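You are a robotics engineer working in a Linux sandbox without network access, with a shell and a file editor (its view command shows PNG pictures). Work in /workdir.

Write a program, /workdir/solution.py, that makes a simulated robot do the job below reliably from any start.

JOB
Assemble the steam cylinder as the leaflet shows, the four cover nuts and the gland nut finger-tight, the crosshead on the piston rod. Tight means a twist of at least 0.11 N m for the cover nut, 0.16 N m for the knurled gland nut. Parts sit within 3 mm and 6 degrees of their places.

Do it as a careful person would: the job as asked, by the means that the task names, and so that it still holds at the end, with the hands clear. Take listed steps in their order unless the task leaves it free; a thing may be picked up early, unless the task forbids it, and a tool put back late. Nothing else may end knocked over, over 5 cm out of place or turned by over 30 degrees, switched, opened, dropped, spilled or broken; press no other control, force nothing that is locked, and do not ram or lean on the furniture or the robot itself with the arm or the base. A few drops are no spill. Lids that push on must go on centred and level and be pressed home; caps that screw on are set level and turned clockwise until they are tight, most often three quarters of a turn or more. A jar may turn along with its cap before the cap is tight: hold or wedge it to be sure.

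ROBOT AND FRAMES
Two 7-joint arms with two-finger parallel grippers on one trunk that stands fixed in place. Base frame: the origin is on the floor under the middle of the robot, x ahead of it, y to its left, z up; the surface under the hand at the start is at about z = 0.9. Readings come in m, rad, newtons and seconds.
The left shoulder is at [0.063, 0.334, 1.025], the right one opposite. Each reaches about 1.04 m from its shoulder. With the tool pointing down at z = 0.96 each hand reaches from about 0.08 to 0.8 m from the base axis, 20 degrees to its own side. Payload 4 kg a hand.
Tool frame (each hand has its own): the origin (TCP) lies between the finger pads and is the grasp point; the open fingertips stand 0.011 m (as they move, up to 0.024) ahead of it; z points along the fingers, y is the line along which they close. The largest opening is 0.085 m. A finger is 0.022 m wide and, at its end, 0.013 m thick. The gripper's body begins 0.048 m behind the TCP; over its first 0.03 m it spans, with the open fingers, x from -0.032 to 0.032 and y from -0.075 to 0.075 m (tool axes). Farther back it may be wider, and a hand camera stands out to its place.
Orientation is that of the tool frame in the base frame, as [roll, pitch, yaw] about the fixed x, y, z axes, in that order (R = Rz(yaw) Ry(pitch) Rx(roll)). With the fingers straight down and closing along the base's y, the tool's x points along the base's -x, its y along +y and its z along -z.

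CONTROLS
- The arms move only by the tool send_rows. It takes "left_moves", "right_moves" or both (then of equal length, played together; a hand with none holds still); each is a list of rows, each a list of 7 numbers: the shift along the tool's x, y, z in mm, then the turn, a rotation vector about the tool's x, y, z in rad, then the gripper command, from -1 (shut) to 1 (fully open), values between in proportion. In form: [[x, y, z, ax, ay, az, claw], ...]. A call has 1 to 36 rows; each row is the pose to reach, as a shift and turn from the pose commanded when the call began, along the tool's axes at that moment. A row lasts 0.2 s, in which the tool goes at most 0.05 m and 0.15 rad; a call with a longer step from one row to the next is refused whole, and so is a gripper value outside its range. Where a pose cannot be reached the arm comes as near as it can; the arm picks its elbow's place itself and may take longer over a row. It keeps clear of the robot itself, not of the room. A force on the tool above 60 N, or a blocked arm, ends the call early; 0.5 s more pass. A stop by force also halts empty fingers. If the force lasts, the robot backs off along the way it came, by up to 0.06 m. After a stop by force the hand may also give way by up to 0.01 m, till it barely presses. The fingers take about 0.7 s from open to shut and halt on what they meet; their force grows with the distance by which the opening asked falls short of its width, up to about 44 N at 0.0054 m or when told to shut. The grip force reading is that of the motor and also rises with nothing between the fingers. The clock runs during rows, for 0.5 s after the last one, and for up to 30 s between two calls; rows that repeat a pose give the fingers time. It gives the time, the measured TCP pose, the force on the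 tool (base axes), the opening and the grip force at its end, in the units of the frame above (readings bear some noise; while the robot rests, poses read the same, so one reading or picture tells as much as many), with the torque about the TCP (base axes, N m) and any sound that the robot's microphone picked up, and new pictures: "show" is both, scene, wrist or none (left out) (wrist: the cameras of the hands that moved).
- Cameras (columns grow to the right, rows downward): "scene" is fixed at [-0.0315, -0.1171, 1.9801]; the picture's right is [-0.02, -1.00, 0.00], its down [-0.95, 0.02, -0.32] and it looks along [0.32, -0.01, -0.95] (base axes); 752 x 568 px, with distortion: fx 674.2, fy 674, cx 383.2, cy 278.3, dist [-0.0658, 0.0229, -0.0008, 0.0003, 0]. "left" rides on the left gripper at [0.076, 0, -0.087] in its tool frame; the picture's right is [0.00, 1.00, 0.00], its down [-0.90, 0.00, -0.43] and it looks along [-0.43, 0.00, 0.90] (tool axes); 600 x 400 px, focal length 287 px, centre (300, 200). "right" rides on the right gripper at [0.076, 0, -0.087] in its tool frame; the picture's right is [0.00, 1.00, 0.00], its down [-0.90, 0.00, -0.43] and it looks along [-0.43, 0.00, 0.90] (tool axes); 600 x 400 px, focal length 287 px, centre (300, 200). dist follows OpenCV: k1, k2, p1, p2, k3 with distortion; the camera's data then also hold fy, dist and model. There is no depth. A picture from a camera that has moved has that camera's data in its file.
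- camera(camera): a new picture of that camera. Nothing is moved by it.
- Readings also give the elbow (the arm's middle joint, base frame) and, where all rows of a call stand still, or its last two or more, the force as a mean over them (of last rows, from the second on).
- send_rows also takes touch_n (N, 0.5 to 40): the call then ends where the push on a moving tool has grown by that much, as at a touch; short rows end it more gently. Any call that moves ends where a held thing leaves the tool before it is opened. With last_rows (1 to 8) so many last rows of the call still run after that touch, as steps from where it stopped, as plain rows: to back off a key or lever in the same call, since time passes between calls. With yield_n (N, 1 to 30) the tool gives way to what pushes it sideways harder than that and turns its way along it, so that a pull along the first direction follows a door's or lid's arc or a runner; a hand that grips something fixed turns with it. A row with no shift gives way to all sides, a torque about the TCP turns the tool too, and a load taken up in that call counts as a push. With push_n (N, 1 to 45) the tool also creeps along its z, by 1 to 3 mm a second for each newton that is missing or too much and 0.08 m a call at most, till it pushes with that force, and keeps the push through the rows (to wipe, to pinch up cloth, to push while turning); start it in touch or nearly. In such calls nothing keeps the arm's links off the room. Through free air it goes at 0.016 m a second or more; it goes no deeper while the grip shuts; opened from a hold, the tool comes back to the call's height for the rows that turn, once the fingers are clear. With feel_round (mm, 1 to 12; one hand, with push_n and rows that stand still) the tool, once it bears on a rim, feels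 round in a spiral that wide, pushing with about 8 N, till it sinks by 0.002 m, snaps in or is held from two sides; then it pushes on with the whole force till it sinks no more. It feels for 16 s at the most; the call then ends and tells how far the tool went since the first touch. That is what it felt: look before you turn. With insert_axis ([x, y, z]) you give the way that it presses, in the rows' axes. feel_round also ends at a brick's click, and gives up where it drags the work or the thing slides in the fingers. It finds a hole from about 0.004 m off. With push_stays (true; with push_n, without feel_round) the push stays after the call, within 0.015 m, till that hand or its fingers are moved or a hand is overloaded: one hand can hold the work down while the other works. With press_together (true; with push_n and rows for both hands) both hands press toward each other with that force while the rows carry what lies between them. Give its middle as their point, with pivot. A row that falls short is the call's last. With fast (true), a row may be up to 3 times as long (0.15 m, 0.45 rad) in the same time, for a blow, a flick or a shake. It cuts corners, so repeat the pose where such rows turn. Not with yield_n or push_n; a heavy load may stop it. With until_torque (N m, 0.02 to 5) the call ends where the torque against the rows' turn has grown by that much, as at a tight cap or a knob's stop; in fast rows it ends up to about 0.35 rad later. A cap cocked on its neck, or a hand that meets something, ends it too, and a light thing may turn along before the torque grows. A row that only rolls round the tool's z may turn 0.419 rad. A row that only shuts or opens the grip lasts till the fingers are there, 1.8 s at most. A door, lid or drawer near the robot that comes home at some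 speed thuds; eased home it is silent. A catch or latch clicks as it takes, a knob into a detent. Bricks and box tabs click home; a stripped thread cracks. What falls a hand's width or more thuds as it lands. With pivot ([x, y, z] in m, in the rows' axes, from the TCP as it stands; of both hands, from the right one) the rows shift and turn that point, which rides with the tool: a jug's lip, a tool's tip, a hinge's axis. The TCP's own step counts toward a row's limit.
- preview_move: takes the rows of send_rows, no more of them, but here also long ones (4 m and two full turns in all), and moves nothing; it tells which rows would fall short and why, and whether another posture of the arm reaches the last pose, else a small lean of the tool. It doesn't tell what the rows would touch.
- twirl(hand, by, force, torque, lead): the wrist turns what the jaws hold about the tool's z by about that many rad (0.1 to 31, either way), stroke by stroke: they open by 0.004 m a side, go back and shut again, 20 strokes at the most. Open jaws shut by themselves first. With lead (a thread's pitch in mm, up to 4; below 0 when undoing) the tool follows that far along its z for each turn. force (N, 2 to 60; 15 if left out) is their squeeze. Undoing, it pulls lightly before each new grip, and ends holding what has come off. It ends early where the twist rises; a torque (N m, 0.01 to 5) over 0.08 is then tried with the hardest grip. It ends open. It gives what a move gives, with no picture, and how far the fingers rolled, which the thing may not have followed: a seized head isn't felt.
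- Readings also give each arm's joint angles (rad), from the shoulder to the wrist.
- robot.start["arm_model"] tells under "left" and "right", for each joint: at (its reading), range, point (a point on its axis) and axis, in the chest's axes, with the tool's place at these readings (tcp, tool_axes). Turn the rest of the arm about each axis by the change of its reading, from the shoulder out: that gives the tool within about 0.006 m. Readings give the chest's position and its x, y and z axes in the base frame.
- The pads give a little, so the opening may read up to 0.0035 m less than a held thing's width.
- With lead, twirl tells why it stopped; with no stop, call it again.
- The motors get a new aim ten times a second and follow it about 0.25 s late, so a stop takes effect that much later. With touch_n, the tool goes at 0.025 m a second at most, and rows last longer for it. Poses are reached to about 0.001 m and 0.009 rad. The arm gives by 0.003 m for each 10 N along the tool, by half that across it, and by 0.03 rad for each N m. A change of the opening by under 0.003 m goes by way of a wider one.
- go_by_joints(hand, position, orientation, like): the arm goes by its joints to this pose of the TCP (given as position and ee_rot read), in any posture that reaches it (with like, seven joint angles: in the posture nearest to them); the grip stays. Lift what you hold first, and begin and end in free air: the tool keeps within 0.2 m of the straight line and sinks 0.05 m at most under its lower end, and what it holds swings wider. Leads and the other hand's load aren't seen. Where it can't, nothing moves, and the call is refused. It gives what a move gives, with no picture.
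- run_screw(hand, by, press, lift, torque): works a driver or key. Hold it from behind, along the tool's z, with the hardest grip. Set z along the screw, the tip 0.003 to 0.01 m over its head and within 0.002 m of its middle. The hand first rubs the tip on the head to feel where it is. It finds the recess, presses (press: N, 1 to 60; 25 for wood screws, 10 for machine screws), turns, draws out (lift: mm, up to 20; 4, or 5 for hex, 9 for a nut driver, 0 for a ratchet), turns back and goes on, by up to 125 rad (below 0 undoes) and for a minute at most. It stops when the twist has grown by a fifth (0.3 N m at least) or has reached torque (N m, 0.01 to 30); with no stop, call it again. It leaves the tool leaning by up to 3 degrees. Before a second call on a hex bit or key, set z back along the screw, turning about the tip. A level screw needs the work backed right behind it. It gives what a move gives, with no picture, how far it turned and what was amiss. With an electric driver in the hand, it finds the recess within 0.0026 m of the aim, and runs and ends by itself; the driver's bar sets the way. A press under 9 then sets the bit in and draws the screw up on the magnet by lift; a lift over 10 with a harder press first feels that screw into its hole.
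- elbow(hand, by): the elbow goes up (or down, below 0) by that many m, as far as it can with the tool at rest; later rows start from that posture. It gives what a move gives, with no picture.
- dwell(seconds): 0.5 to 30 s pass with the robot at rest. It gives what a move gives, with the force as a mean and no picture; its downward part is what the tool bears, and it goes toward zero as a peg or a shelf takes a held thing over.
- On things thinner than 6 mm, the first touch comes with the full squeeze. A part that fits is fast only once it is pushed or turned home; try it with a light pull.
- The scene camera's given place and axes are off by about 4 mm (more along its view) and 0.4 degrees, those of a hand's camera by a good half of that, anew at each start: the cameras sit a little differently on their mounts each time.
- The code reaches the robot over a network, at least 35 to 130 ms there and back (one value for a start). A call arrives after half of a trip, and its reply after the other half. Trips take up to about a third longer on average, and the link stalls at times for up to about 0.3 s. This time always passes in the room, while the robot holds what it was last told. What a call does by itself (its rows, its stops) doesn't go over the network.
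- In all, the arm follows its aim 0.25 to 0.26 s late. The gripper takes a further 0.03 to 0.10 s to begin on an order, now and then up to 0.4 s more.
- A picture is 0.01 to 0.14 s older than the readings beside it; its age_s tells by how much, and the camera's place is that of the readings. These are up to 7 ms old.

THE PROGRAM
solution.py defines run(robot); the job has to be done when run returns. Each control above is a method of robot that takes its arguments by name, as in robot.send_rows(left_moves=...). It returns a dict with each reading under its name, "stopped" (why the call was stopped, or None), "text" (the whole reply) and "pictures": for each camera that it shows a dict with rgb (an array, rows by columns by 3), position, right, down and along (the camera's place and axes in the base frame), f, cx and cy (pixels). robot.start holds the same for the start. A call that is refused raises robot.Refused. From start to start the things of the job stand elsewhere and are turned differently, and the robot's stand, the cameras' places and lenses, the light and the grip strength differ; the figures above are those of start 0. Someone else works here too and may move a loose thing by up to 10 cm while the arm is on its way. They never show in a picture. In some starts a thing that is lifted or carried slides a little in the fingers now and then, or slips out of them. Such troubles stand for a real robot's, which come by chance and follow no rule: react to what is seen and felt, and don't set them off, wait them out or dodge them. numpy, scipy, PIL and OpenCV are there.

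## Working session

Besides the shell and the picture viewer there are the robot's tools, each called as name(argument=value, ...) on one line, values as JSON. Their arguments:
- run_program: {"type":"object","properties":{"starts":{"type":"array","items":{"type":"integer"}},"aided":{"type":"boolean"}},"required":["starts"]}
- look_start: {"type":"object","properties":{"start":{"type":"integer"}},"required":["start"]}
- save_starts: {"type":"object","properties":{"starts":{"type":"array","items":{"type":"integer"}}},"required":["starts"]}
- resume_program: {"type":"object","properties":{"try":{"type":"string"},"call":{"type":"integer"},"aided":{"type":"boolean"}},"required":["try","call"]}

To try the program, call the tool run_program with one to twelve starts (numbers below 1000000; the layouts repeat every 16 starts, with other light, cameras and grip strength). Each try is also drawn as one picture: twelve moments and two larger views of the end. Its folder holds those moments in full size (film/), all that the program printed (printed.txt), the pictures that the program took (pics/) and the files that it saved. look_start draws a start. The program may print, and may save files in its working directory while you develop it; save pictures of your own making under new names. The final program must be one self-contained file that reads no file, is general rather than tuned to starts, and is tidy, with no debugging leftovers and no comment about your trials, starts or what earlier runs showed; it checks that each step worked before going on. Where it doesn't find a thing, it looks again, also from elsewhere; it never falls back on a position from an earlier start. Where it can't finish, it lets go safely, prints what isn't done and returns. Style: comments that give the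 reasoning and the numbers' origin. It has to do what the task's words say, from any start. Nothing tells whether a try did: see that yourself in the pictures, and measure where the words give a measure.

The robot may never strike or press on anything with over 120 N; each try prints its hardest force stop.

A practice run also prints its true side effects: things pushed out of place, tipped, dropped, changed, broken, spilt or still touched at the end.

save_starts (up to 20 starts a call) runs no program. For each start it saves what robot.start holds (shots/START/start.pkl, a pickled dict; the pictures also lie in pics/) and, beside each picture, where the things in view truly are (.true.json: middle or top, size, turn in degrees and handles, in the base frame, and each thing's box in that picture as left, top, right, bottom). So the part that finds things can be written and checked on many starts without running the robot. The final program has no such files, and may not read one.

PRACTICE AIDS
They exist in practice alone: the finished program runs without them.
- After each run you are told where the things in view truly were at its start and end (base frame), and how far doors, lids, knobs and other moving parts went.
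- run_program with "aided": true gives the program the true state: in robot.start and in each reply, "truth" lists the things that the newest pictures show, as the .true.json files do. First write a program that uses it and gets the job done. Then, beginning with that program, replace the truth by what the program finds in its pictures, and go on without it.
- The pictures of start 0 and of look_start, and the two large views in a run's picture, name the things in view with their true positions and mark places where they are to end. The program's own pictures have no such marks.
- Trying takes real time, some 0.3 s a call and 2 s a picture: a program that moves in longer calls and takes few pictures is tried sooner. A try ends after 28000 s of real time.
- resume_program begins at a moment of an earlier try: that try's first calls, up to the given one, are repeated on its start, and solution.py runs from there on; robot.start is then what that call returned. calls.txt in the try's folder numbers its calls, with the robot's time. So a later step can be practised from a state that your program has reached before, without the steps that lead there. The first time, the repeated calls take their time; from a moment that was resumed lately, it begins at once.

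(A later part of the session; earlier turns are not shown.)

run_program(starts=[2,15,13,101,102,103,104,105], aided=true)

```text
start 2: the program ran to its end; ended at 244 s after 126 calls; force stops 0; side effects: lamp was pushed out of place; cy crosshead is still touched; picture: runs/023_start2/film.png
truly, at the start (base frame, m): piston with rod middle [0.489, 0.339, 0.972], turned -61.0 degrees; copper gasket middle [0.261, 0.41, 0.915], turned -90.0 degrees; back cover middle [0.472, 0.594, 0.922], turned -6.0 degrees; packing ring middle [0.209, 0.218, 0.904], turned 24.0 degrees; packing ring middle [0.321, -0.151, 0.904], turned 133.0 degrees; crosshead middle [0.338, 0.048, 0.926], turned -1.0 degrees; cover nut middle [0.207, 0.138, 0.904], turned 96.0 degrees; cover nut middle [0.264, -0.083, 0.912], turned 154.0 degrees; cover nut middle [0.369, 0.149, 0.909], turned -84.0 degrees; cylinder leaflet middle [0.456, -0.132, 1.033], turned -91.0 degrees; rubber stamp middle [0.636, -0.07, 0.939], turned -90.0 degrees; ink pad middle [0.636, 0.06, 0.908], turned -90.0 degrees; pipe wrench middle [0.803, -0.07, 1.241], turned -161.0 degrees; steel parts dish middle [0.676, 0.4, 0.921], turned -90.0 degrees; job card middle [0.636, 0.23, 0.9], turned -84.0 degrees; second fitting bench drawer middle [0.368, -0.073, 0.777], slid to 0.0 (shut 0.0, open 0.445)
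truly, at the end (base frame, m): piston with rod middle [0.489, 0.339, 0.972], turned -61.0 degrees; copper gasket middle [0.261, 0.41, 0.915], turned -90.0 degrees; back cover middle [0.472, 0.594, 0.922], turned -6.0 degrees; neck bush middle [0.305, -0.206, 0.904], turned -103.0 degrees; packing ring middle [0.209, 0.218, 0.904], turned 24.0 degrees; packing ring middle [0.321, -0.151, 0.904], turned 133.0 degrees; crosshead middle [0.295, -0.357, 0.965], turned -174.0 degrees; cover nut middle [0.207, 0.138, 0.904], turned 96.0 degrees; cover nut middle [0.264, -0.083, 0.912], turned 154.0 degrees; cover nut middle [0.369, 0.149, 0.909], turned -84.0 degrees; cover nut middle [0.204, -0.274, 0.904], turned 114.0 degrees; knurled gland nut middle [0.251, -0.181, 0.908], turned -94.0 degrees; chip brush middle [0.336, -0.51, 0.908], turned 5.0 degrees; vice jaw middle [0.161, 0.67, 0.97], slid to 0.0 (shut 0.0, open 0.08); cylinder leaflet middle [0.456, -0.132, 1.033], turned -91.0 degrees; vice screw bar middle [0.086, 0.67, 0.946], turned to 0.0 degrees (shut 0.0, open 200.0)
truly, parts that move: second fitting bench drawer slides from 0 (shut) to 445 (open) mm: 0 at the start, 0 to 0 on the way, 0 at the end; vice jaw slides from 0 (shut) to 80 (open) mm: 0 at the start, 0 to 0 on the way, 0 at the end; bench grinder wheels turns from 0 (shut) to 180 (open) degrees: 0 at the start, 0 to 0 on the way, 0 at the end; vice screw bar turns from 0 (shut) to 200 (open) degrees: 0 at the start, 0 to 0 on the way, 0 at the end
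[157] trying again: the crosshead is not where it was
[244] GIVING UP there is no free place to set the crosshead down
[244] while clearing away: there is no free place to set the crosshead down

start 15: the program ran to its end; ended at 188 s after 88 calls; force stops 0; side effects: none; picture: runs/023_start15/film.png
truly, at the start (base frame, m): piston with rod middle [0.381, 0.333, 0.972], turned 175.0 degrees; copper gasket middle [0.361, 0.21, 0.915], turned -90.0 degrees; back cover middle [0.529, 0.262, 0.922], turned -135.0 degrees; neck bush middle [0.484, -0.073, 0.904], turned -145.0 degrees; packing ring middle [0.346, 0.052, 0.904], turned -38.0 degrees; packing ring middle [0.608, -0.067, 0.904], turned -101.0 degrees; crosshead middle [0.379, -0.364, 0.913], turned 11.0 degrees; cover nut middle [0.621, 0.065, 0.904], turned 134.0 degrees; cover nut middle [0.393, -0.415, 0.904], turned -37.0 degrees; cover nut middle [0.299, -0.032, 0.904], turned -176.0 degrees; cover nut middle [0.339, -0.03, 0.904], turned -55.0 degrees; knurled gland nut middle [0.315, -0.46, 0.908], turned 149.0 degrees; cylinder leaflet middle [0.552, -0.33, 1.033], turned -90.0 degrees; vice jaw middle [0.261, 0.47, 0.97], slid to 0.0 (shut 0.0, open 0.08); left fitting bench drawer middle [0.468, 0.281, 0.777], slid to 0.0 (shut 0.0, open 0.445)
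truly, at the end (base frame, m): piston with rod middle [0.381, 0.333, 0.972], turned 175.0 degrees; copper gasket middle [0.361, 0.21, 0.915], turned -90.0 degrees; neck bush middle [0.484, -0.073, 0.904], turned -145.0 degrees; packing ring middle [0.346, 0.052, 0.904], turned -38.0 degrees; packing ring middle [0.608, -0.067, 0.904], turned -101.0 degrees; crosshead middle [0.618, 0.155, 0.927], turned 105.0 degrees; cover nut middle [0.621, 0.065, 0.904], turned 134.0 degrees; cover nut middle [0.393, -0.415, 0.904], turned -37.0 degrees; cover nut middle [0.299, -0.032, 0.904], turned -176.0 degrees; cover nut middle [0.339, -0.03, 0.904], turned -55.0 degrees; knurled gland nut middle [0.315, -0.46, 0.908], turned 149.0 degrees; vice jaw middle [0.261, 0.47, 0.97], slid to 0.0 (shut 0.0, open 0.08); vice screw bar middle [0.186, 0.47, 0.946], turned to 0.0 degrees (shut 0.0, open 200.0); chip brush middle [0.436, -0.71, 0.908], turned 5.0 degrees
truly, parts that move: vice jaw slides from 0 (shut) to 80 (open) mm: 0 at the start, 0 to 0 on the way, 0 at the end; left fitting bench drawer slides from 0 (shut) to 445 (open) mm: 0 at the start, 0 to 0 on the way, 0 at the end; vice screw bar turns from 0 (shut) to 200 (open) degrees: 0 at the start, 0 to 0 on the way, 0 at the end; second fitting bench drawer slides from 0 (shut) to 445 (open) mm: 0 at the start, 0 to 0 on the way, 0 at the end
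[183] done xcross

start 13: the program ran to its end; ended at 742 s after 288 calls; force stops 0; side effects: none; picture: runs/023_start13/film.png
truly, at the start (base frame, m): piston with rod middle [0.544, 0.007, 0.972], turned 99.0 degrees; copper gasket middle [0.311, 0.21, 0.915], turned -90.0 degrees; back cover middle [0.52, 0.341, 0.922], turned -129.0 degrees; neck bush middle [0.525, 0.103, 0.904], turned 15.0 degrees; packing ring middle [0.294, 0.079, 0.904], turned 85.0 degrees; packing ring middle [0.267, -0.033, 0.904], turned -32.0 degrees; crosshead middle [0.312, -0.447, 0.927], turned 14.0 degrees; cover nut middle [0.468, -0.051, 0.909], turned -70.0 degrees; cover nut middle [0.309, -0.236, 0.912], turned 14.0 degrees; cover nut middle [0.313, -0.323, 0.912], turned 91.0 degrees; knurled gland nut middle [0.318, -0.378, 0.908], turned 6.0 degrees; cylinder leaflet middle [0.502, -0.33, 1.033], turned -90.0 degrees; job card middle [0.686, 0.03, 0.9], turned -84.0 degrees; ink pad middle [0.686, -0.14, 0.908], turned -90.0 degrees; ear defenders middle [0.846, 0.01, 1.318], turned 90.0 degrees; steel parts dish middle [0.726, 0.2, 0.921], turned -90.0 degrees
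truly, at the end (base frame, m): piston with rod middle [0.406, 0.03, 0.995], turned 109.0 degrees; copper gasket middle [0.406, 0.031, 1.001], turned -90.0 degrees; back cover middle [0.52, 0.341, 0.922], turned -129.0 degrees; neck bush middle [0.525, 0.103, 0.904], turned 15.0 degrees; packing ring middle [0.294, 0.079, 0.904], turned 85.0 degrees; packing ring middle [0.267, -0.033, 0.904], turned -32.0 degrees; crosshead middle [0.312, -0.447, 0.927], turned 14.0 degrees; cover nut middle [0.474, 0.159, 0.904], turned 106.0 degrees; cover nut middle [0.444, 0.093, 0.919], turned -83.0 degrees; cover nut middle [0.309, -0.236, 0.912], turned 14.0 degrees; cover nut middle [0.313, -0.323, 0.912], turned 91.0 degrees; knurled gland nut middle [0.318, -0.378, 0.908], turned 6.0 degrees; chip brush middle [0.386, -0.71, 0.908], turned 5.0 degrees; cylinder leaflet middle [0.502, -0.33, 1.033], turned -90.0 degrees
truly, parts that move: vice jaw slides from 0 (shut) to 80 (open) mm: 0 at the start, 0 to 0 on the way, 0 at the end; vice screw bar turns from 0 (shut) to 200 (open) degrees: 0 at the start, 0 to 0 on the way, 0 at the end; second fitting bench drawer slides from 0 (shut) to 445 (open) mm: 0 at the start, 0 to 0 on the way, 0 at the end
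[115] trying again: the gasket has slipped out of the fingers
[181] done gasket
[219] done piston
[525] trying again: the cover nut lies where the fingers cannot get at it
[555] trying again: the cover nut lies where the fingers cannot get at it
[583] trying again: the cover nut lies where the fingers cannot get at it
[614] trying again: the cover nut lies where the fingers cannot get at it
[642] trying again: the cover nut lies where the fingers cannot get at it
[671] trying again: the cover nut lies where the fingers cannot get at it
[698] trying again: the cover nut lies where the fingers cannot get at it
[726] trying again: the cover nut lies where the fingers cannot get at it
[726] GIVING UP the cover nut lies where the fingers cannot get at it

start 101: the program crashed; ended at 404 s after 183 calls; force stops 0; side effects: none; picture: runs/023_start101/film.png
truly, at the start (base frame, m): piston with rod middle [0.642, 0.25, 0.972], turned -154.0 degrees; copper gasket middle [0.347, 0.258, 0.915], turned -92.0 degrees; back cover middle [0.54, 0.383, 0.922], turned 81.0 degrees; neck bush middle [0.311, 0.139, 0.904], turned -127.0 degrees; packing ring middle [0.606, 0.02, 0.904], turned 138.0 degrees; packing ring middle [0.414, -0.316, 0.904], turned -171.0 degrees; crosshead middle [0.396, -0.258, 0.935], turned 37.0 degrees; cover nut middle [0.425, -0.155, 0.904], turned 111.0 degrees; cover nut middle [0.389, 0.147, 0.914], turned -33.0 degrees; cover nut middle [0.342, -0.175, 0.912], turned 24.0 degrees; cover nut middle [0.389, -0.419, 0.904], turned -169.0 degrees; knurled gland nut middle [0.318, -0.333, 0.908], turned 143.0 degrees; cylinder leaflet middle [0.552, -0.28, 1.033], turned -90.0 degrees; second fitting bench drawer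 middle [0.467, -0.223, 0.777], slid to 0.0 (shut 0.0, open 0.445); vice jaw middle [0.261, 0.52, 0.97], slid to 0.0 (shut 0.0, open 0.08)
truly, at the end (base frame, m): piston with rod middle [0.591, 0.266, 0.973], turned -142.0 degrees; copper gasket middle [0.457, 0.081, 1.001], turned -90.0 degrees; neck bush middle [0.311, 0.139, 0.904], turned -127.0 degrees; packing ring middle [0.606, 0.02, 0.904], turned 138.0 degrees; packing ring middle [0.414, -0.316, 0.904], turned -171.0 degrees; crosshead middle [0.396, -0.258, 0.935], turned 37.0 degrees; cover nut middle [0.425, -0.155, 0.904], turned 111.0 degrees; cover nut middle [0.389, 0.147, 0.914], turned -33.0 degrees; cover nut middle [0.342, -0.175, 0.912], turned 24.0 degrees; cover nut middle [0.389, -0.419, 0.904], turned -169.0 degrees; knurled gland nut middle [0.318, -0.333, 0.908], turned 143.0 degrees; steel parts dish middle [0.776, 0.25, 0.921], turned -90.0 degrees; job card middle [0.736, 0.08, 0.9], turned -84.0 degrees; left fitting bench drawer middle [0.468, 0.331, 0.777], slid to 0.0 (shut 0.0, open 0.445); flat screwdriver middle [0.908, 0.339, 1.304], turned -38.0 degrees; chip brush middle [0.436, -0.66, 0.908], turned 5.0 degrees
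truly, parts that move: second fitting bench drawer slides from 0 (shut) to 445 (open) mm: 0 at the start, 0 to 0 on the way, 0 at the end; vice jaw slides from 0 (shut) to 80 (open) mm: 0 at the start, 0 to 0 on the way, 0 at the end; vice screw bar turns from 0 (shut) to 200 (open) degrees: 0 at the start, 0 to 0 on the way, 0 at the end; left fitting bench drawer slides from 0 (shut) to 445 (open) mm: 0 at the start, 0 to 0 on the way, 0 at the end
[140] done gasket
[157] trying again: injected drop
[254] trying again: the piston sticks 4 mm above its place
[394] trying again: the piston sticks 4 mm above its place
Traceback (most recent call last):
  File "solution.py", line 1939, in run
    _run(RB)
    ~~~~^^^^
  File "solution.py", line 1977, in _run
    return exp_run(robot, *PLAN[START]) if START in PLAN else _full(robot)
           ~~~~~~~^^^^^^^^^^^^^^^^^^^^^
  File "solution.py", line 1971, in exp_run
    job.attempt(*S[s]); print('done', s)
    ~~~~~~~~~~~^^^^^^^
  File "solution.py", line 1814, in attempt
    self.recover(trouble)
    ~~~~~~~~~~~~^^^^^^^^^
  File "solution.py", line 1569, in recover
    self.set_down(arm)
    ~~~~~~~~~~~~~^^^^^
  File "solution.py", line 1888, in new
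    r = old(self, *a, **k)
  File "solution.py", line 1526, in set_down
    self.note("put")
    ~~~~~~~~~^^^^^^^
  File "solution.py", line 1904, in note
    if a.source.shape.reach > .02 and not is_upright(a.source):
       ^^^^^^^^^^^^^^
AttributeError: 'NoneType' object has no attribute 'shape'

start 102: the program crashed; ended at 160 s after 84 calls; force stops 0; side effects: none; picture: runs/023_start102/film.png
truly, at the start (base frame, m): piston with rod middle [0.469, 0.219, 0.972], turned 120.0 degrees; copper gasket middle [0.261, 0.31, 0.915], turned -90.0 degrees; back cover middle [0.474, 0.381, 0.922], turned -13.0 degrees; neck bush middle [0.204, 0.058, 0.904], turned 138.0 degrees; packing ring middle [0.231, 0.207, 0.904], turned -102.0 degrees; packing ring middle [0.297, -0.317, 0.904], turned 102.0 degrees; crosshead middle [0.303, -0.248, 0.927], turned 86.0 degrees; cover nut middle [0.245, -0.164, 0.912], turned 145.0 degrees; cover nut middle [0.353, 0.056, 0.914], turned -125.0 degrees; cover nut middle [0.21, 0.143, 0.904], turned 81.0 degrees; cover nut middle [0.291, -0.388, 0.904], turned -132.0 degrees; knurled gland nut middle [0.204, -0.288, 0.908], turned 102.0 degrees; cylinder leaflet middle [0.452, -0.23, 1.033], turned -90.0 degrees; ink pad middle [0.636, -0.04, 0.908], turned -90.0 degrees; rubber stamp middle [0.636, -0.17, 0.939], turned -90.0 degrees; steel parts dish middle [0.676, 0.3, 0.921], turned -90.0 degrees
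truly, at the end (base frame, m): piston with rod middle [0.472, 0.218, 0.973], turned 128.0 degrees; copper gasket middle [0.356, 0.13, 1.001], turned -90.0 degrees; back cover middle [0.474, 0.381, 0.922], turned -13.0 degrees; packing ring middle [0.231, 0.207, 0.904], turned -102.0 degrees; packing ring middle [0.297, -0.317, 0.904], turned 102.0 degrees; crosshead middle [0.303, -0.248, 0.927], turned 86.0 degrees; cover nut middle [0.245, -0.164, 0.912], turned 145.0 degrees; cover nut middle [0.353, 0.056, 0.914], turned -125.0 degrees; cover nut middle [0.21, 0.143, 0.904], turned 81.0 degrees; cover nut middle [0.291, -0.388, 0.904], turned -132.0 degrees; knurled gland nut middle [0.204, -0.288, 0.908], turned 102.0 degrees; job card middle [0.636, 0.13, 0.9], turned -84.0 degrees; steel parts dish middle [0.676, 0.3, 0.921], turned -90.0 degrees; chip brush middle [0.336, -0.61, 0.908], turned 5.0 degrees; ink pad middle [0.636, -0.04, 0.908], turned -90.0 degrees; ear defenders middle [0.796, 0.11, 1.318], turned 90.0 degrees
truly, parts that move: left fitting bench drawer slides from 0 (shut) to 445 (open) mm: 0 at the start, 0 to 0 on the way, 0 at the end; vice jaw slides from 0 (shut) to 80 (open) mm: 0 at the start, 0 to 0 on the way, 0 at the end; second fitting bench drawer slides from 0 (shut) to 445 (open) mm: 0 at the start, 0 to 0 on the way, 0 at the end; vice screw bar turns from 0 (shut) to 200 (open) degrees: 0 at the start, 0 to 0 on the way, 0 at the end
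[137] done gasket
[152] trying again: injected drop
Traceback (most recent call last):
  File "solution.py", line 1939, in run
    _run(RB)
    ~~~~^^^^
  File "solution.py", line 1977, in _run
    return exp_run(robot, *PLAN[START]) if START in PLAN else _full(robot)
           ~~~~~~~^^^^^^^^^^^^^^^^^^^^^
  File "solution.py", line 1971, in exp_run
    job.attempt(*S[s]); print('done', s)
    ~~~~~~~~~~~^^^^^^^
  File "solution.py", line 1814, in attempt
    self.recover(trouble)
    ~~~~~~~~~~~~^^^^^^^^^
  File "solution.py", line 1569, in recover
    self.set_down(arm)
    ~~~~~~~~~~~~~^^^^^
  File "solution.py", line 1888, in new
    r = old(self, *a, **k)
  File "solution.py", line 1526, in set_down
    self.note("put")
    ~~~~~~~~~^^^^^^^
  File "solution.py", line 1904, in note
    if a.source.shape.reach > .02 and not is_upright(a.source):
       ^^^^^^^^^^^^^^
AttributeError: 'NoneType' object has no attribute 'shape'

start 103: the program ran to its end; ended at 224 s after 114 calls; force stops 0; side effects: none; picture: runs/023_start103/film.png
truly, at the start (base frame, m): piston with rod middle [0.533, 0.244, 0.972], turned -40.0 degrees; copper gasket middle [0.302, 0.358, 0.915], turned -86.0 degrees; back cover middle [0.478, 0.39, 0.922], turned 5.0 degrees; neck bush middle [0.43, 0.107, 0.914], turned -158.0 degrees; packing ring middle [0.259, 0.223, 0.904], turned -67.0 degrees; packing ring middle [0.359, -0.035, 0.912], turned -162.0 degrees; crosshead middle [0.334, -0.144, 0.935], turned -90.0 degrees; cover nut middle [0.272, 0.169, 0.904], turned -138.0 degrees; cover nut middle [0.381, 0.072, 0.904], turned -116.0 degrees; cover nut middle [0.304, -0.045, 0.912], turned -105.0 degrees; cover nut middle [0.287, -0.005, 0.912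], turned -120.0 degrees; knurled gland nut middle [0.305, -0.311, 0.908], turned -164.0 degrees; cylinder leaflet middle [0.502, -0.18, 1.033], turned -90.0 degrees; job card middle [0.686, 0.18, 0.9], turned -84.0 degrees; rubber stamp middle [0.686, -0.12, 0.939], turned -90.0 degrees; left fitting bench drawer middle [0.418, 0.431, 0.777], slid to 0.0 (shut 0.0, open 0.445)
truly, at the end (base frame, m): piston with rod middle [0.533, 0.244, 0.972], turned -40.0 degrees; copper gasket middle [0.407, 0.18, 1.001], turned -90.0 degrees; back cover middle [0.478, 0.39, 0.922], turned 5.0 degrees; neck bush middle [0.43, 0.107, 0.914], turned -158.0 degrees; packing ring middle [0.259, 0.223, 0.904], turned -67.0 degrees; packing ring middle [0.359, -0.035, 0.912], turned -162.0 degrees; crosshead middle [0.334, -0.144, 0.935], turned -90.0 degrees; cover nut middle [0.272, 0.169, 0.904], turned -138.0 degrees; cover nut middle [0.381, 0.072, 0.904], turned -116.0 degrees; cover nut middle [0.304, -0.045, 0.912], turned -105.0 degrees; cover nut middle [0.287, -0.005, 0.912], turned -120.0 degrees; knurled gland nut middle [0.305, -0.311, 0.908], turned -164.0 degrees; vice jaw middle [0.211, 0.62, 0.97], slid to 0.0 (shut 0.0, open 0.08); vice screw bar middle [0.136, 0.62, 0.946], turned to 0.0 degrees (shut 0.0, open 200.0); chip brush middle [0.386, -0.56, 0.908], turned 5.0 degrees; safety goggles middle [0.336, -0.82, 0.937], turned -80.0 degrees
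truly, parts that move: left fitting bench drawer slides from 0 (shut) to 445 (open) mm: 0 at the start, 0 to 0 on the way, 0 at the end; second fitting bench drawer slides from 0 (shut) to 445 (open) mm: 0 at the start, 0 to 0 on the way, 0 at the end; vice jaw slides from 0 (shut) to 80 (open) mm: 0 at the start, 0 to 0 on the way, 0 at the end; vice screw bar turns from 0 (shut) to 200 (open) degrees: 0 at the start, 0 to 0 on the way, 0 at the end
[112] trying again: injected drop
[219] done gasket

start 104: the program ran to its end; ended at 466 s after 190 calls; force stops 0; side effects: none; picture: runs/023_start104/film.png
truly, at the start (base frame, m): piston with rod middle [0.489, 0.08, 0.972], turned 110.0 degrees; copper gasket middle [0.261, 0.26, 0.915], turned -90.0 degrees; back cover middle [0.425, 0.355, 0.922], turned -155.0 degrees; neck bush middle [0.388, 0.186, 0.904], turned 100.0 degrees; packing ring middle [0.249, -0.311, 0.904], turned -151.0 degrees; packing ring middle [0.325, -0.398, 0.904], turned 87.0 degrees; crosshead middle [0.242, -0.226, 0.935], turned -137.0 degrees; cover nut middle [0.194, 0.056, 0.904], turned 19.0 degrees; cover nut middle [0.187, 0.146, 0.904], turned -158.0 degrees; cover nut middle [0.237, 0.05, 0.904], turned -168.0 degrees; cover nut middle [0.275, -0.382, 0.904], turned -178.0 degrees; knurled gland nut middle [0.216, -0.412, 0.908], turned -80.0 degrees; cylinder leaflet middle [0.452, -0.28, 1.033], turned -90.0 degrees; steel parts dish middle [0.676, 0.25, 0.921], turned -90.0 degrees; ink pad middle [0.636, -0.09, 0.908], turned -90.0 degrees; job card middle [0.636, 0.08, 0.9], turned -84.0 degrees
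truly, at the end (base frame, m): back cover middle [0.425, 0.355, 0.922], turned -155.0 degrees; neck bush middle [0.388, 0.186, 0.904], turned 100.0 degrees; packing ring middle [0.249, -0.311, 0.904], turned -151.0 degrees; packing ring middle [0.325, -0.398, 0.904], turned 87.0 degrees; crosshead middle [0.242, -0.226, 0.935], turned -137.0 degrees; cover nut middle [0.194, 0.056, 0.904], turned 19.0 degrees; cover nut middle [0.187, 0.146, 0.904], turned -158.0 degrees; cover nut middle [0.237, 0.05, 0.904], turned -168.0 degrees; cover nut middle [0.275, -0.382, 0.904], turned -178.0 degrees; knurled gland nut middle [0.216, -0.412, 0.908], turned -80.0 degrees; vice jaw middle [0.161, 0.52, 0.97], slid to 0.0 (shut 0.0, open 0.08); chip brush middle [0.336, -0.66, 0.908], turned 5.0 degrees; cylinder leaflet middle [0.452, -0.28, 1.033], turned -90.0 degrees
truly, parts that move: left fitting bench drawer slides from 0 (shut) to 445 (open) mm: 0 at the start, 0 to 0 on the way, 0 at the end; vice jaw slides from 0 (shut) to 80 (open) mm: 0 at the start, 0 to 0 on the way, 0 at the end; vice screw bar turns from 0 (shut) to 200 (open) degrees: 0 at the start, 0 to 0 on the way, 0 at the end; second fitting bench drawer slides from 0 (shut) to 445 (open) mm: 0 at the start, 0 to 0 on the way, 0 at the end
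[128] trying again: injected drop
[155] looking over the whole bench for a gasket
[231] looking over the whole bench for a gasket
[331] looking over the whole bench for a gasket
[433] GIVING UP no gasket is to be seen

start 105: the program ran to its end; ended at 510 s after 202 calls; force stops 0; side effects: none; picture: runs/023_start105/film.png
truly, at the start (base frame, m): piston with rod middle [0.502, 0.422, 0.972], turned -122.0 degrees; copper gasket middle [0.356, 0.407, 0.915], turned -89.0 degrees; back cover middle [0.585, 0.571, 0.922], turned 110.0 degrees; neck bush middle [0.345, 0.206, 0.904], turned -48.0 degrees; packing ring middle [0.412, 0.074, 0.912], turned 50.0 degrees; packing ring middle [0.58, 0.18, 0.904], turned 5.0 degrees; crosshead middle [0.338, 0.146, 0.927], turned 162.0 degrees; cover nut middle [0.447, 0.302, 0.914], turned -157.0 degrees; cover nut middle [0.421, -0.004, 0.908], turned 42.0 degrees; cover nut middle [0.475, 0.117, 0.904], turned 64.0 degrees; cover nut middle [0.422, -0.079, 0.904], turned 174.0 degrees; knurled gland nut middle [0.338, -0.188, 0.908], turned -73.0 degrees; cylinder leaflet middle [0.552, -0.13, 1.033], turned -90.0 degrees; vice jaw middle [0.261, 0.67, 0.97], slid to 0.0 (shut 0.0, open 0.08); second fitting bench drawer middle [0.468, -0.073, 0.777], slid to 0.0 (shut 0.0, open 0.445); ink pad middle [0.736, 0.06, 0.908], turned -90.0 degrees
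truly, at the end (base frame, m): piston with rod middle [0.502, 0.422, 0.972], turned -122.0 degrees; copper gasket middle [0.356, 0.407, 0.915], turned -89.0 degrees; back cover middle [0.585, 0.571, 0.922], turned 110.0 degrees; neck bush middle [0.345, 0.206, 0.904], turned -48.0 degrees; packing ring middle [0.412, 0.074, 0.912], turned 50.0 degrees; packing ring middle [0.58, 0.18, 0.904], turned 5.0 degrees; crosshead middle [0.42, 0.129, 0.913], turned 71.0 degrees; cover nut middle [0.447, 0.302, 0.914], turned -157.0 degrees; cover nut middle [0.421, -0.004, 0.908], turned 42.0 degrees; cover nut middle [0.475, 0.117, 0.904], turned 64.0 degrees; cover nut middle [0.422, -0.079, 0.904], turned 174.0 degrees; knurled gland nut middle [0.338, -0.188, 0.908], turned -73.0 degrees; vice jaw middle [0.261, 0.67, 0.97], slid to 0.0 (shut 0.0, open 0.08); safety goggles middle [0.386, -0.77, 0.937], turned -80.0 degrees; chip brush middle [0.436, -0.51, 0.908], turned 5.0 degrees
truly, parts that move: vice jaw slides from 0 (shut) to 80 (open) mm: 0 at the start, 0 to 0 on the way, 0 at the end; second fitting bench drawer slides from 0 (shut) to 445 (open) mm: 0 at the start, 0 to 0 on the way, 0 at the end; left fitting bench drawer slides from 0 (shut) to 445 (open) mm: 0 at the start, 0 to 0 on the way, 0 at the end; vice screw bar turns from 0 (shut) to 200 (open) degrees: 0 at the start, 0 to 0 on the way, 0 at the end
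[130] trying again: injected drop
[156] trying again: the crosshead lies where the fingers cannot get at it
[187] trying again: the crosshead lies where the fingers cannot get at it
[215] looking over the whole bench for a crosshead
[398] trying again: the crosshead lies where the fingers cannot get at it
[423] trying again: the crosshead lies where the fingers cannot get at it
[448] trying again: the crosshead lies where the fingers cannot get at it
[473] trying again: the crosshead lies where the fingers cannot get at it
[498] trying again: the crosshead lies where the fingers cannot get at it
[498] GIVING UP the crosshead lies where the fingers cannot get at it
```

```bash
cd /workdir; ls; ls runs | tail -30; wc -l src/*.py dev/*.py
```

```text
__pycache__
data
dev
pics
runs
shots
solution.py
src
start0
v
020_start11
020_start12
020_start13
020_start15
020_start2
020_start4
020_start6
020_start7
020_start9
021_start0
021_start10
021_start11
021_start12
021_start13
021_start15
021_start2
021_start3
021_start4
021_start5
021_start6
021_start9
022_start2
023_start101
023_start102
023_start103
023_start104
023_start105
023_start13
023_start15
023_start2
   115 src/a_head.py
   281 src/b_shapes.py
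   190 src/c_view.py
   166 src/c_wfit.py
   324 src/d_arm.py
   167 src/e_grasp.py
   333 src/f_station.py
   273 src/g_job.py
    65 dev/cal.py
    54 dev/collect.py
    13 dev/crops.py
    92 dev/dbg.py
    29 dev/e1.py
    20 dev/e2.py
    20 dev/e3.py
    17 dev/e4.py
    17 dev/e5.py
    33 dev/e6.py
    11 dev/e7.py
    51 dev/e8.py
     5 dev/ed.py
    23 dev/fake.py
    36 dev/ld.py
    51 dev/lib0.py
    43 dev/lib1.py
    61 dev/lib2.py
    42 dev/meas.py
    17 dev/mont.py
     3 dev/p.py
    23 dev/t_all.py
    17 dev/t_big.py
     8 dev/t_cal.py
    20 dev/t_cal2.py
     9 dev/t_crop.py
    40 dev/t_dim.py
    10 dev/t_drag.py
    23 dev/t_grasp.py
    16 dev/t_grasp2.py
    10 dev/t_hand.py
    21 dev/t_inhand.py
    10 dev/t_list.py
    21 dev/t_or.py
    11 dev/t_pics.py
    56 dev/t_plan.py
    29 dev/t_rand.py
    17 dev/t_roll.py
    24 dev/t_small.py
    24 dev/t_why.py
    30 dev/x1.py
    36 dev/x2.py
  3007 total
```

```bash
cd /workdir; cat src/a_head.py src/b_shapes.py
```

```text
"""Assemble the steam cylinder in the order of its leaflet.

Gasket, piston, back cover, four cover nuts, neck bush, two packing rings, gland nut, crosshead.

Everything is found with the hand cameras, by fitting the edges of a model of each thing to the
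pictures. The left hand does the fitting; the right hand passes it what lies beyond its reach.
Units are m, rad, N and N m, save in the models, which are written in mm. A pose is a 4 x 4 matrix.
"""
import functools
import itertools

import cv2
import numpy as np
from scipy.optimize import least_squares
from scipy.spatial.transform import Rotation

MM = 0.001
DEG = np.pi / 180
X, Y, Z = np.eye(3)
FINGERS_DOWN = np.diag([-1.0, 1.0, -1.0])
BENCH_HEIGHT = 0.9      # from the brief; the cameras are calibrated against it


class Trouble(Exception):
    """A step did not work out; the message says what was seen or felt. `place` is where
    things may no longer lie as believed."""

    def __init__(self, message, place=None):
        super().__init__(message)
        self.place = place


class Hopeless(Exception):
    """Trying again would not help."""


# ---------------------------------------------------------------------------------- geometry

def turn(vector):
    return cv2.Rodrigues(np.asarray(vector, float))[0]


def turn_between(before, after):
    """The rotation vector, in the axes of `before`, that takes one pose to the other."""
    return Rotation.from_matrix(before[:3, :3].T @ after[:3, :3]).as_rotvec()


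def pose(position=(0, 0, 0), rotation=np.eye(3)):
    matrix = np.eye(4)
    matrix[:3, :3], matrix[:3, 3] = rotation, position
    return matrix


def spun(angle):
    return pose(rotation=turn(angle * Z))


def shifted(frame, shift):
    return pose(frame[:3, 3] + shift, frame[:3, :3])


def backed(frame, distance):
    """The tool's pose, drawn back along its fingers."""
    return frame @ pose(-distance * Z)


def carried(frame, points):
    return points @ frame[:3, :3].T + frame[:3, 3]


def within(frame, points):
    return (points - frame[:3, 3]) @ frame[:3, :3]


def length(vectors):
    return np.sqrt(np.einsum("...i,...i", vectors, vectors))


def unit(vectors):
    return vectors / np.maximum(length(vectors), 1e-12)[..., None]


def heading(angle):
    return np.stack([np.cos(angle), np.sin(angle), np.zeros_like(angle)], -1)


def wrapped(angle, period=2 * np.pi):
    return (angle + period / 2) % period - period / 2


def yaw_of(frame):
    return np.arctan2(frame[1, 0], frame[0, 0])


def lean_of(frame):
    """The angle between a frame's z and straight up."""
    return np.arccos(np.clip(frame[2, 2], -1, 1))


def pointed(frame, direction):
    """The frame, turned by the shortest way until its z lies along `direction`."""
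    axis = np.cross(frame[:3, 2], direction)
    angle = np.arctan2(length(axis), frame[:3, 2] @ direction)
    return pose(frame[:3, 3], turn(unit(axis) * angle) @ frame[:3, :3])


def lattice(xs, ys, zs):
    return np.stack(np.meshgrid(xs, ys, zs, indexing="ij"), -1).reshape(-1, 3)


def spread(half, step):
    """Evenly spaced values from -half to half, at most `step` apart."""
    return np.linspace(-half, half, int(np.ceil(2 * half / step - 1e-6)) + 1)


# ------------------------------------------------------------------------------------ models

class Piece:
    """A box, a round bar or a hexagon bar along its own z. Sizes are given in mm."""

    def __init__(self, kind, half, centre, rotation=np.eye(3), seen=True):
        self.kind, self.seen = kind, seen   # unseen: an obstacle, but its edges are not fitted
        self.half = np.array(half) * MM
        self.frame = pose(np.array(centre) * MM, rotation)
        self.edges = [self._placed(*edge) for edge in self._edges()] if seen else []

    def distance(self, points):
        """Distance to the surface, below zero inside; off a corner it is a little too short."""
        points = np.abs(within(self.frame, points))
        x, y, z = points[..., 0], points[..., 1], points[..., 2]
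        if self.kind == "box":
            across = np.maximum(x - self.half[0], y - self.half[1])
        elif self.kind == "round":
            across = np.sqrt(x * x + y * y) - self.half[0]
        else:
            across = np.maximum(x, 0.5 * x + 0.866 * y) - self.half[0]
        return np.maximum(across, z - self.half[2])

    def _placed(self, points, tangents):
        return carried(self.frame, points), tangents @ self.frame[:3, :3].T

    @staticmethod
    def _line(a, b):
        count = int(np.clip(length(b - a) / (3 * MM), 1, 24))
        along = (np.arange(count)[:, None] + 0.5) / count
        return a + (b - a) * along, np.tile(unit(b - a), (count, 1))

    def _edges(self):
        hx, hy, hz = self.half
        if self.kind == "round":
            count = int(np.clip(hx / MM * 2.5, 16, 56))
            angles = np.arange(count) * 2 * np.pi / count
            return [(hx * heading(angles) + z * Z, heading(angles + np.pi / 2)) for z in (-hz, hz)]
        if self.kind == "box":
            corners = np.array([[hx, hy, 0], [-hx, hy, 0], [-hx, -hy, 0], [hx, -hy, 0]])
        else:
            corners = hx / 0.866 * heading(np.arange(30, 390, 60) * DEG)
        rims = [self._line(a + z * Z, b + z * Z)
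                for a, b in zip(corners, np.roll(corners, 1, 0)) for z in (-hz, hz)]
        return rims + [self._line(a - hz * Z, a + hz * Z) for a in corners]

    def flanks(self, eye):
        """The two lines along a round bar at which it ends, seen from `eye`."""
        eye = within(self.frame, eye)
        radius, _, hz = self.half
        if self.kind != "round" or not self.seen or hz < 2 * MM or length(eye[:2]) <= radius:
            return []
        angles = np.arctan2(eye[1], eye[0]) + np.array([-1, 1]) * np.arccos(radius / length(eye[:2]))
        return [self._placed(*self._line(a - hz * Z, a + hz * Z)) for a in radius * heading(angles)]


def bar(radius, bottom, top, at=(0, 0), kind="round", seen=True):
    return Piece(kind, (radius, radius, (top - bottom) / 2), (*at[:2], (top + bottom) / 2), seen=seen)


def block(xs, ys, zs, seen=True):
    spans = np.array([xs, ys, zs], float)
    return Piece("box", np.abs(spans[:, 1] - spans[:, 0]) / 2, spans.mean(1), seen=seen)


def skin(piece, step):
    """Points spread over the surface of a piece."""
    points = lattice(*[spread(h, step) for h in piece.half])
    points = points[(np.abs(points) > piece.half - 1e-9).any(1)]
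    if piece.kind != "box":
        points[:, :2] *= (piece.half[0] / np.maximum(length(points[:, :2]), piece.half[0]))[:, None]
    return carried(piece.frame, points)


class Shape:
    """Solid pieces less holes. The origin is the middle of the underside, z is up."""

    # Steps along a line of sight, close at first so as not to skip the 2 mm gasket.
    SIGHT = np.r_[0.8, 1.6, 3, 5, 7.5, 10, 14, 19, 25, 32, 40:150:10] * MM

    def __init__(self, name, solids, holes=(), decks=0, period=0, tilts=(), flips=False):
        self.name, self.solids, self.holes = name, solids, holes
        self.flips = flips                  # it can stand on its head, and then looks different
        self.period = period * DEG          # the turn after which it looks the same; 0 if round
        self.tilts = np.array(tilts) * DEG  # how it may lean on an edge or lie on its side
        self.decks = solids[:decks]         # the first so many pieces are flat enough to lie on
        self.skin = np.vstack([skin(piece, max(4 * MM, piece.half.max() / 5)) for piece in solids])
        corners = np.vstack([carried(piece.frame, lattice(*[(-h, h) for h in piece.half]))
                             for piece in solids])
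        self.height = corners[:, 2].max()
        self.middle = (corners.min(0) + corners.max(0)) / 2
        self.half = corners.max(0) - self.middle
        self.reach = length(corners - self.middle).max()
        # Let go at a lean up to two thirds of that at which it would topple, it comes to stand.
        self.rights = 0.65 * np.arctan2(solids[0].half[0], self.middle[2])
        self._outlines = {}

    def distance(self, points):
        """Distance to the solid pieces, as if they had no holes."""
        return np.min([piece.distance(points) for piece in self.solids], 0)

    def outline(self, eye):
        """Points on the edges that can be seen from `eye`, and the edges' directions there."""
        edges = [edge for piece in self.solids for edge in piece.edges + piece.flanks(eye)]
        edges += [edge for hole in self.holes for edge in hole.edges]
        points, tangents = (np.vstack(column) for column in zip(*edges))
        sight = points + unit(eye - points) * self.SIGHT[self.SIGHT < 2 * self.reach, None, None]
        # A hole is made 0.5 mm wider, so that it leaves no skin where it ends flush with a face.
        gaps = np.max([self.distance(sight)] + [0.5 * MM - hole.distance(sight) for hole in self.holes], 0)
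        clear = gaps.min(0) > -0.25 * MM
        return points[clear], tangents[clear]

    def rough_outline(self, direction):
        """Forty points of the outline from about that direction, remembered, for searching."""
        key = tuple(np.round(direction * 5).astype(int))
        if key not in self._outlines:
            points, tangents = self.outline(self.middle + 0.3 * unit(np.array(key, float)))
            keep = np.linspace(0, len(points) - 1, 40).astype(int)
            self._outlines[key] = np.stack([points[keep] - self.middle, tangents[keep]])
        return self._outlines[key]

    def depth(self, rotations):
        """How far the middle is above the lowest point, for each way of being turned."""
        return -((self.skin - self.middle) @ np.asarray(rotations)[..., 2, :].T).min(0)


# All sizes were measured on the things themselves, in calibrated pictures and with the fingers.
STUDS = 50 * heading(np.array([45, 135, 225, 315]) * DEG)      # mm from the cylinder's axis
SHEET_SLOPE = 62 * DEG
CYLINDER = Shape(
    "cylinder",
    [bar(62, 88, 100), block((-75, 75), (-75, 75), (0, 10)), block((-74, -68), (-35, 35), (22, 85)),
     bar(43, 10, 88, seen=False), bar(62, 10, 22, seen=False),
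     block((-68, -30), (-30, 30), (26, 81), seen=False)]
    + [bar(4.6, 100, 127, stud) for stud in STUDS]
    + [Piece("box", (24, 9, 9), (*corner * 78, 19), turn(45 * DEG * Z), seen=False)    # two clamps
       for corner in heading(np.array([45, 225]) * DEG)[:, :2]]
    + [bar(9, 10, 37, corner * 73, seen=False) for corner in heading(np.array([45, 225]) * DEG)],
    [bar(30.2, 22, 98), bar(32.2, 98, 100)], decks=2)
LEAFLET = Shape(
    "leaflet",
    [Piece("box", (148.5, 210, 1), (71, 0, 133), turn(-SHEET_SLOPE * Y)), block((2, 192), (-210, 210), (0, 2)),
     Piece("box", (125, 205, 18), (97, 0, 135), turn(-SHEET_SLOPE * Y), seen=False),
     block((12, 190), (-205, 205), (0, 18), seen=False),
     block((40, 190), (-205, 205), (0, 60), seen=False), block((135, 190), (-105, 105), (0, 250), seen=False)])
BOARD = Shape("peg board", [block((-55, 55), (-115, 115), (0, 8))]
              + [bar(4.2, 8, 12, peg) for peg in lattice((-27, 27), (-78, -26, 26, 78), 0)], decks=1)
# These have their fixed places round the cylinder, and are given in its frame.
BYSTANDERS = [Shape("vice", [block((-205, -73), (355, 530), (0, 25)), block((-280, -50), (390, 490), (0, 135))]),
              Shape("dish", [bar(72, 0, 45, (320, 170))]),
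              Shape("ink pad and stamp", [block((238, 322), (-330, -110), (0, 80))])]
# The gasket lies on two rails, 68 mm long, and may be up to 14 mm off their middle.
STAND = Shape("gasket stand", [block((-48, 48), (-56, 56), (0, 4))]
              + [block((-48, 48), (side * 44, side * 56), (0, 14)) for side in (-1, 1)], decks=1)
GASKET = Shape("gasket", [bar(62, 0, 2)], [bar(31.3, 0, 2)] + [bar(5.8, 0, 2, stud) for stud in STUDS],
               period=90, tilts=(8,))
PISTON = Shape("piston", [bar(30, 0, 23.3), bar(7, 23.3, 141), bar(5, 141, 145, seen=False)],
               tilts=(10, 101.6))
COVER = Shape("back cover", [bar(61.8, 3, 15), bar(17, 15, 44.2), bar(29, 0, 3, seen=False)],
              [bar(12.2, 19, 44.2)] + [bar(5.8, 3, 15, stud) for stud in STUDS],
              decks=1, period=90, tilts=(7,))
LEANS = (20, 35, 50, 65, 90)
NUT = Shape("cover nut", [bar(8.3, 0, 7.5, kind="hexagon")], [bar(5.2, 0, 7.5)], period=60, tilts=LEANS)
BUSH = Shape("neck bush", [bar(11.8, 0, 8.3)], [bar(7.8, 0, 8.3)], tilts=LEANS)
RING = Shape("packing ring", [bar(11.8, 0, 7.3)], [bar(7.6, 0, 7.3)], tilts=LEANS)
GLAND = Shape("gland nut", [bar(22.3, 0, 14.6)], [bar(7.6, 10, 14.6), bar(17.2, 0, 10)],
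              tilts=(15, 30, 90, 150, 165), flips=True)
CROSSHEAD = Shape(
    "crosshead",
    [bar(12.8, 0, 17), block((-17.3, 17.3), (-11, 11), (17, 50))]
    + [block((side * 17.3, side * 21.8), (-12.6, 12.6), (14.5, 53.7)) for side in (-1, 1)],
    [bar(7.2, 0, 16), Piece("round", (4, 4, 11), (0, 0, 35), turn(90 * DEG * X))],
    period=180, tilts=(45, 60, 75, 90), flips=True)


def fingertip(opening):
    """How far the fingertips stand ahead of the TCP: they swing on links 57 mm long, from 24.4 mm
    at an opening of 11 mm back to 11 mm when open (measured by touching the bench)."""
    return (24.4 - 57.15 + np.sqrt(57.15 ** 2 - (opening / MM / 2 - 5.5) ** 2)) * MM


def finger_pieces(opening):
    """The fingers with their knuckles and links, in the tool frame."""
    half, tip, pieces = opening / MM / 2, fingertip(opening) / MM, []
    for side in (-1, 1):
        link = np.array([0, side * (half + 8), tip - 45]), np.array([0, side * 13, -77])
        slant = pointed(pose(), unit(link[0] - link[1]))[:3, :3]
        pieces += [block((-11, 11), (side * half, side * (half + 13)), (tip - 40, tip)),
                   block((-14, 14), (side * (half + 2), side * (half + 32)), (tip - 58, tip - 41)),
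                   Piece("box", (20, 6, 34), np.mean(link, 0), slant),
                   block((-14, 14), (side * 56, side * 76), (-92, -33))]
    return pieces


# The gripper's body widens toward the wrist; then come a box on its back and the two cameras.
HAND = [block((-25, 25), (-25, 25), (-62, -48)), block((-32, 32), (-38, 38), (-78, -62)), bar(38, -250, -78),
        bar(46, -350, -250), block((-52, -28), (-20, 20), (-118, -83)),
        block((61, 96), (-16, 16), (-110, -84)), block((30, 72), (-46, 46), (-163, -136))]


@functools.lru_cache(16)
def hand_points(opening, shut=None):
    """Points on the hand, and on its fingers when `shut`, as rows of x, y, z and the room to leave.
    That grows from nothing at the tips, which must come close, by 2 mm for each 100 mm behind them."""
    fingers = finger_pieces(opening) + (finger_pieces(shut)[::4] if shut is not None else [])
    points = np.vstack([skin(piece, 12 * MM if number % 4 else 6.5 * MM) for number, piece in enumerate(fingers[:8])]
                       + [skin(piece, 6.5 * MM) for piece in fingers[8:]]
                       + [skin(piece, max(12 * MM, piece.half.max() / 4)) for piece in HAND])
    return np.c_[points, 0.02 * (fingertip(opening) - points[:, 2])]


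class Thing:
    """Something on the bench, and where it was last seen."""

    def __init__(self, shape, frame, score=1.0):
        self.shape, self.frame, self.score = shape, frame, score

    @property
    def middle(self):
        return carried(self.frame, self.shape.middle)

    def distance(self, points):
        return self.shape.distance(within(self.frame, points))


class Bench:
    """The bench top and the things known to stand on it."""

    def __init__(self):
        self.height = BENCH_HEIGHT
        self.things = []
        # Loose things may have been moved: the hands cross the bench above the tallest of them.
        self.headroom = self.height + PISTON.height + 0.015

    def distance(self, points, but=(), near=0.02):
        """Distance from each point to the nearest thing; exact up to `near`."""
        gaps = points[..., 2] - self.height
        rows = np.ascontiguousarray(points.reshape(-1, 3).T)
        low, high = rows.min(1, initial=np.inf), rows.max(1, initial=-np.inf)
        for thing in self.things:
            middle, half = thing.middle, np.abs(thing.frame[:3, :3]) @ thing.shape.half + near
            if thing not in but and (low < middle + half).all() and (high > middle - half).all():
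                close = (np.abs(rows - middle[:, None]) < half[:, None]).all(0).reshape(gaps.shape)
                gaps[close] = np.minimum(gaps[close], thing.distance(points[close]))
        return gaps

    def ground(self, places, but=()):
        """The places, each put on the bench or on the highest flat face above it."""
        places = places * (1, 1, 0) + self.height * Z
        for thing in self.things:
            for deck in thing.shape.decks if thing not in but else ():
                middle = carried(thing.frame, deck.frame[:3, 3])
                over = deck.distance(within(thing.frame, places * (1, 1, 0) + middle * Z)) < 0
                places[over, 2] = np.maximum(places[over, 2], middle[2] + deck.half[2])
        return places

    def vacant(self, middle, half, step):
        """Places `step` apart, within `half` (x, y) of the middle, on which something could lie."""
        places = self.ground(middle + lattice(spread(half[0], step), spread(half[1], step), 0))
        return places[self.distance(places + 5 * MM * Z, near=4 * MM) > 3.5 * MM]

    def clearance(self, frames, cloud, but=()):
        """For each pose of the tool, the least room round a cloud of points that rides with it."""
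        frames = np.asarray(frames)
        points = cloud[:, :3] @ frames[:, :3, :3].transpose(0, 2, 1) + frames[:, None, :3, 3]
        return (self.distance(points, but) - cloud[:, 3]).min(1)

    def hides(self, points, eye, but=()):
        """Whether something stands between each point and the eye."""
        ways, hidden = unit(eye - points), np.zeros(len(points), bool)
        for thing in self.things:
            if thing not in but and thing.shape.height > 0.011:
                nearest = np.maximum(((thing.middle - points) * ways).sum(1), 0)[:, None]
                close = ~hidden & (length(points + ways * nearest - thing.middle) < thing.shape.reach)
                if close.any():
                    steps = nearest[close] + spread(thing.shape.reach, thing.shape.reach / 9)
                    sight = points[close, None] + ways[close, None] * np.maximum(steps, 0.012)[..., None]
                    hidden[close] = thing.distance(sight).min(1) < 0
        return hidden
```

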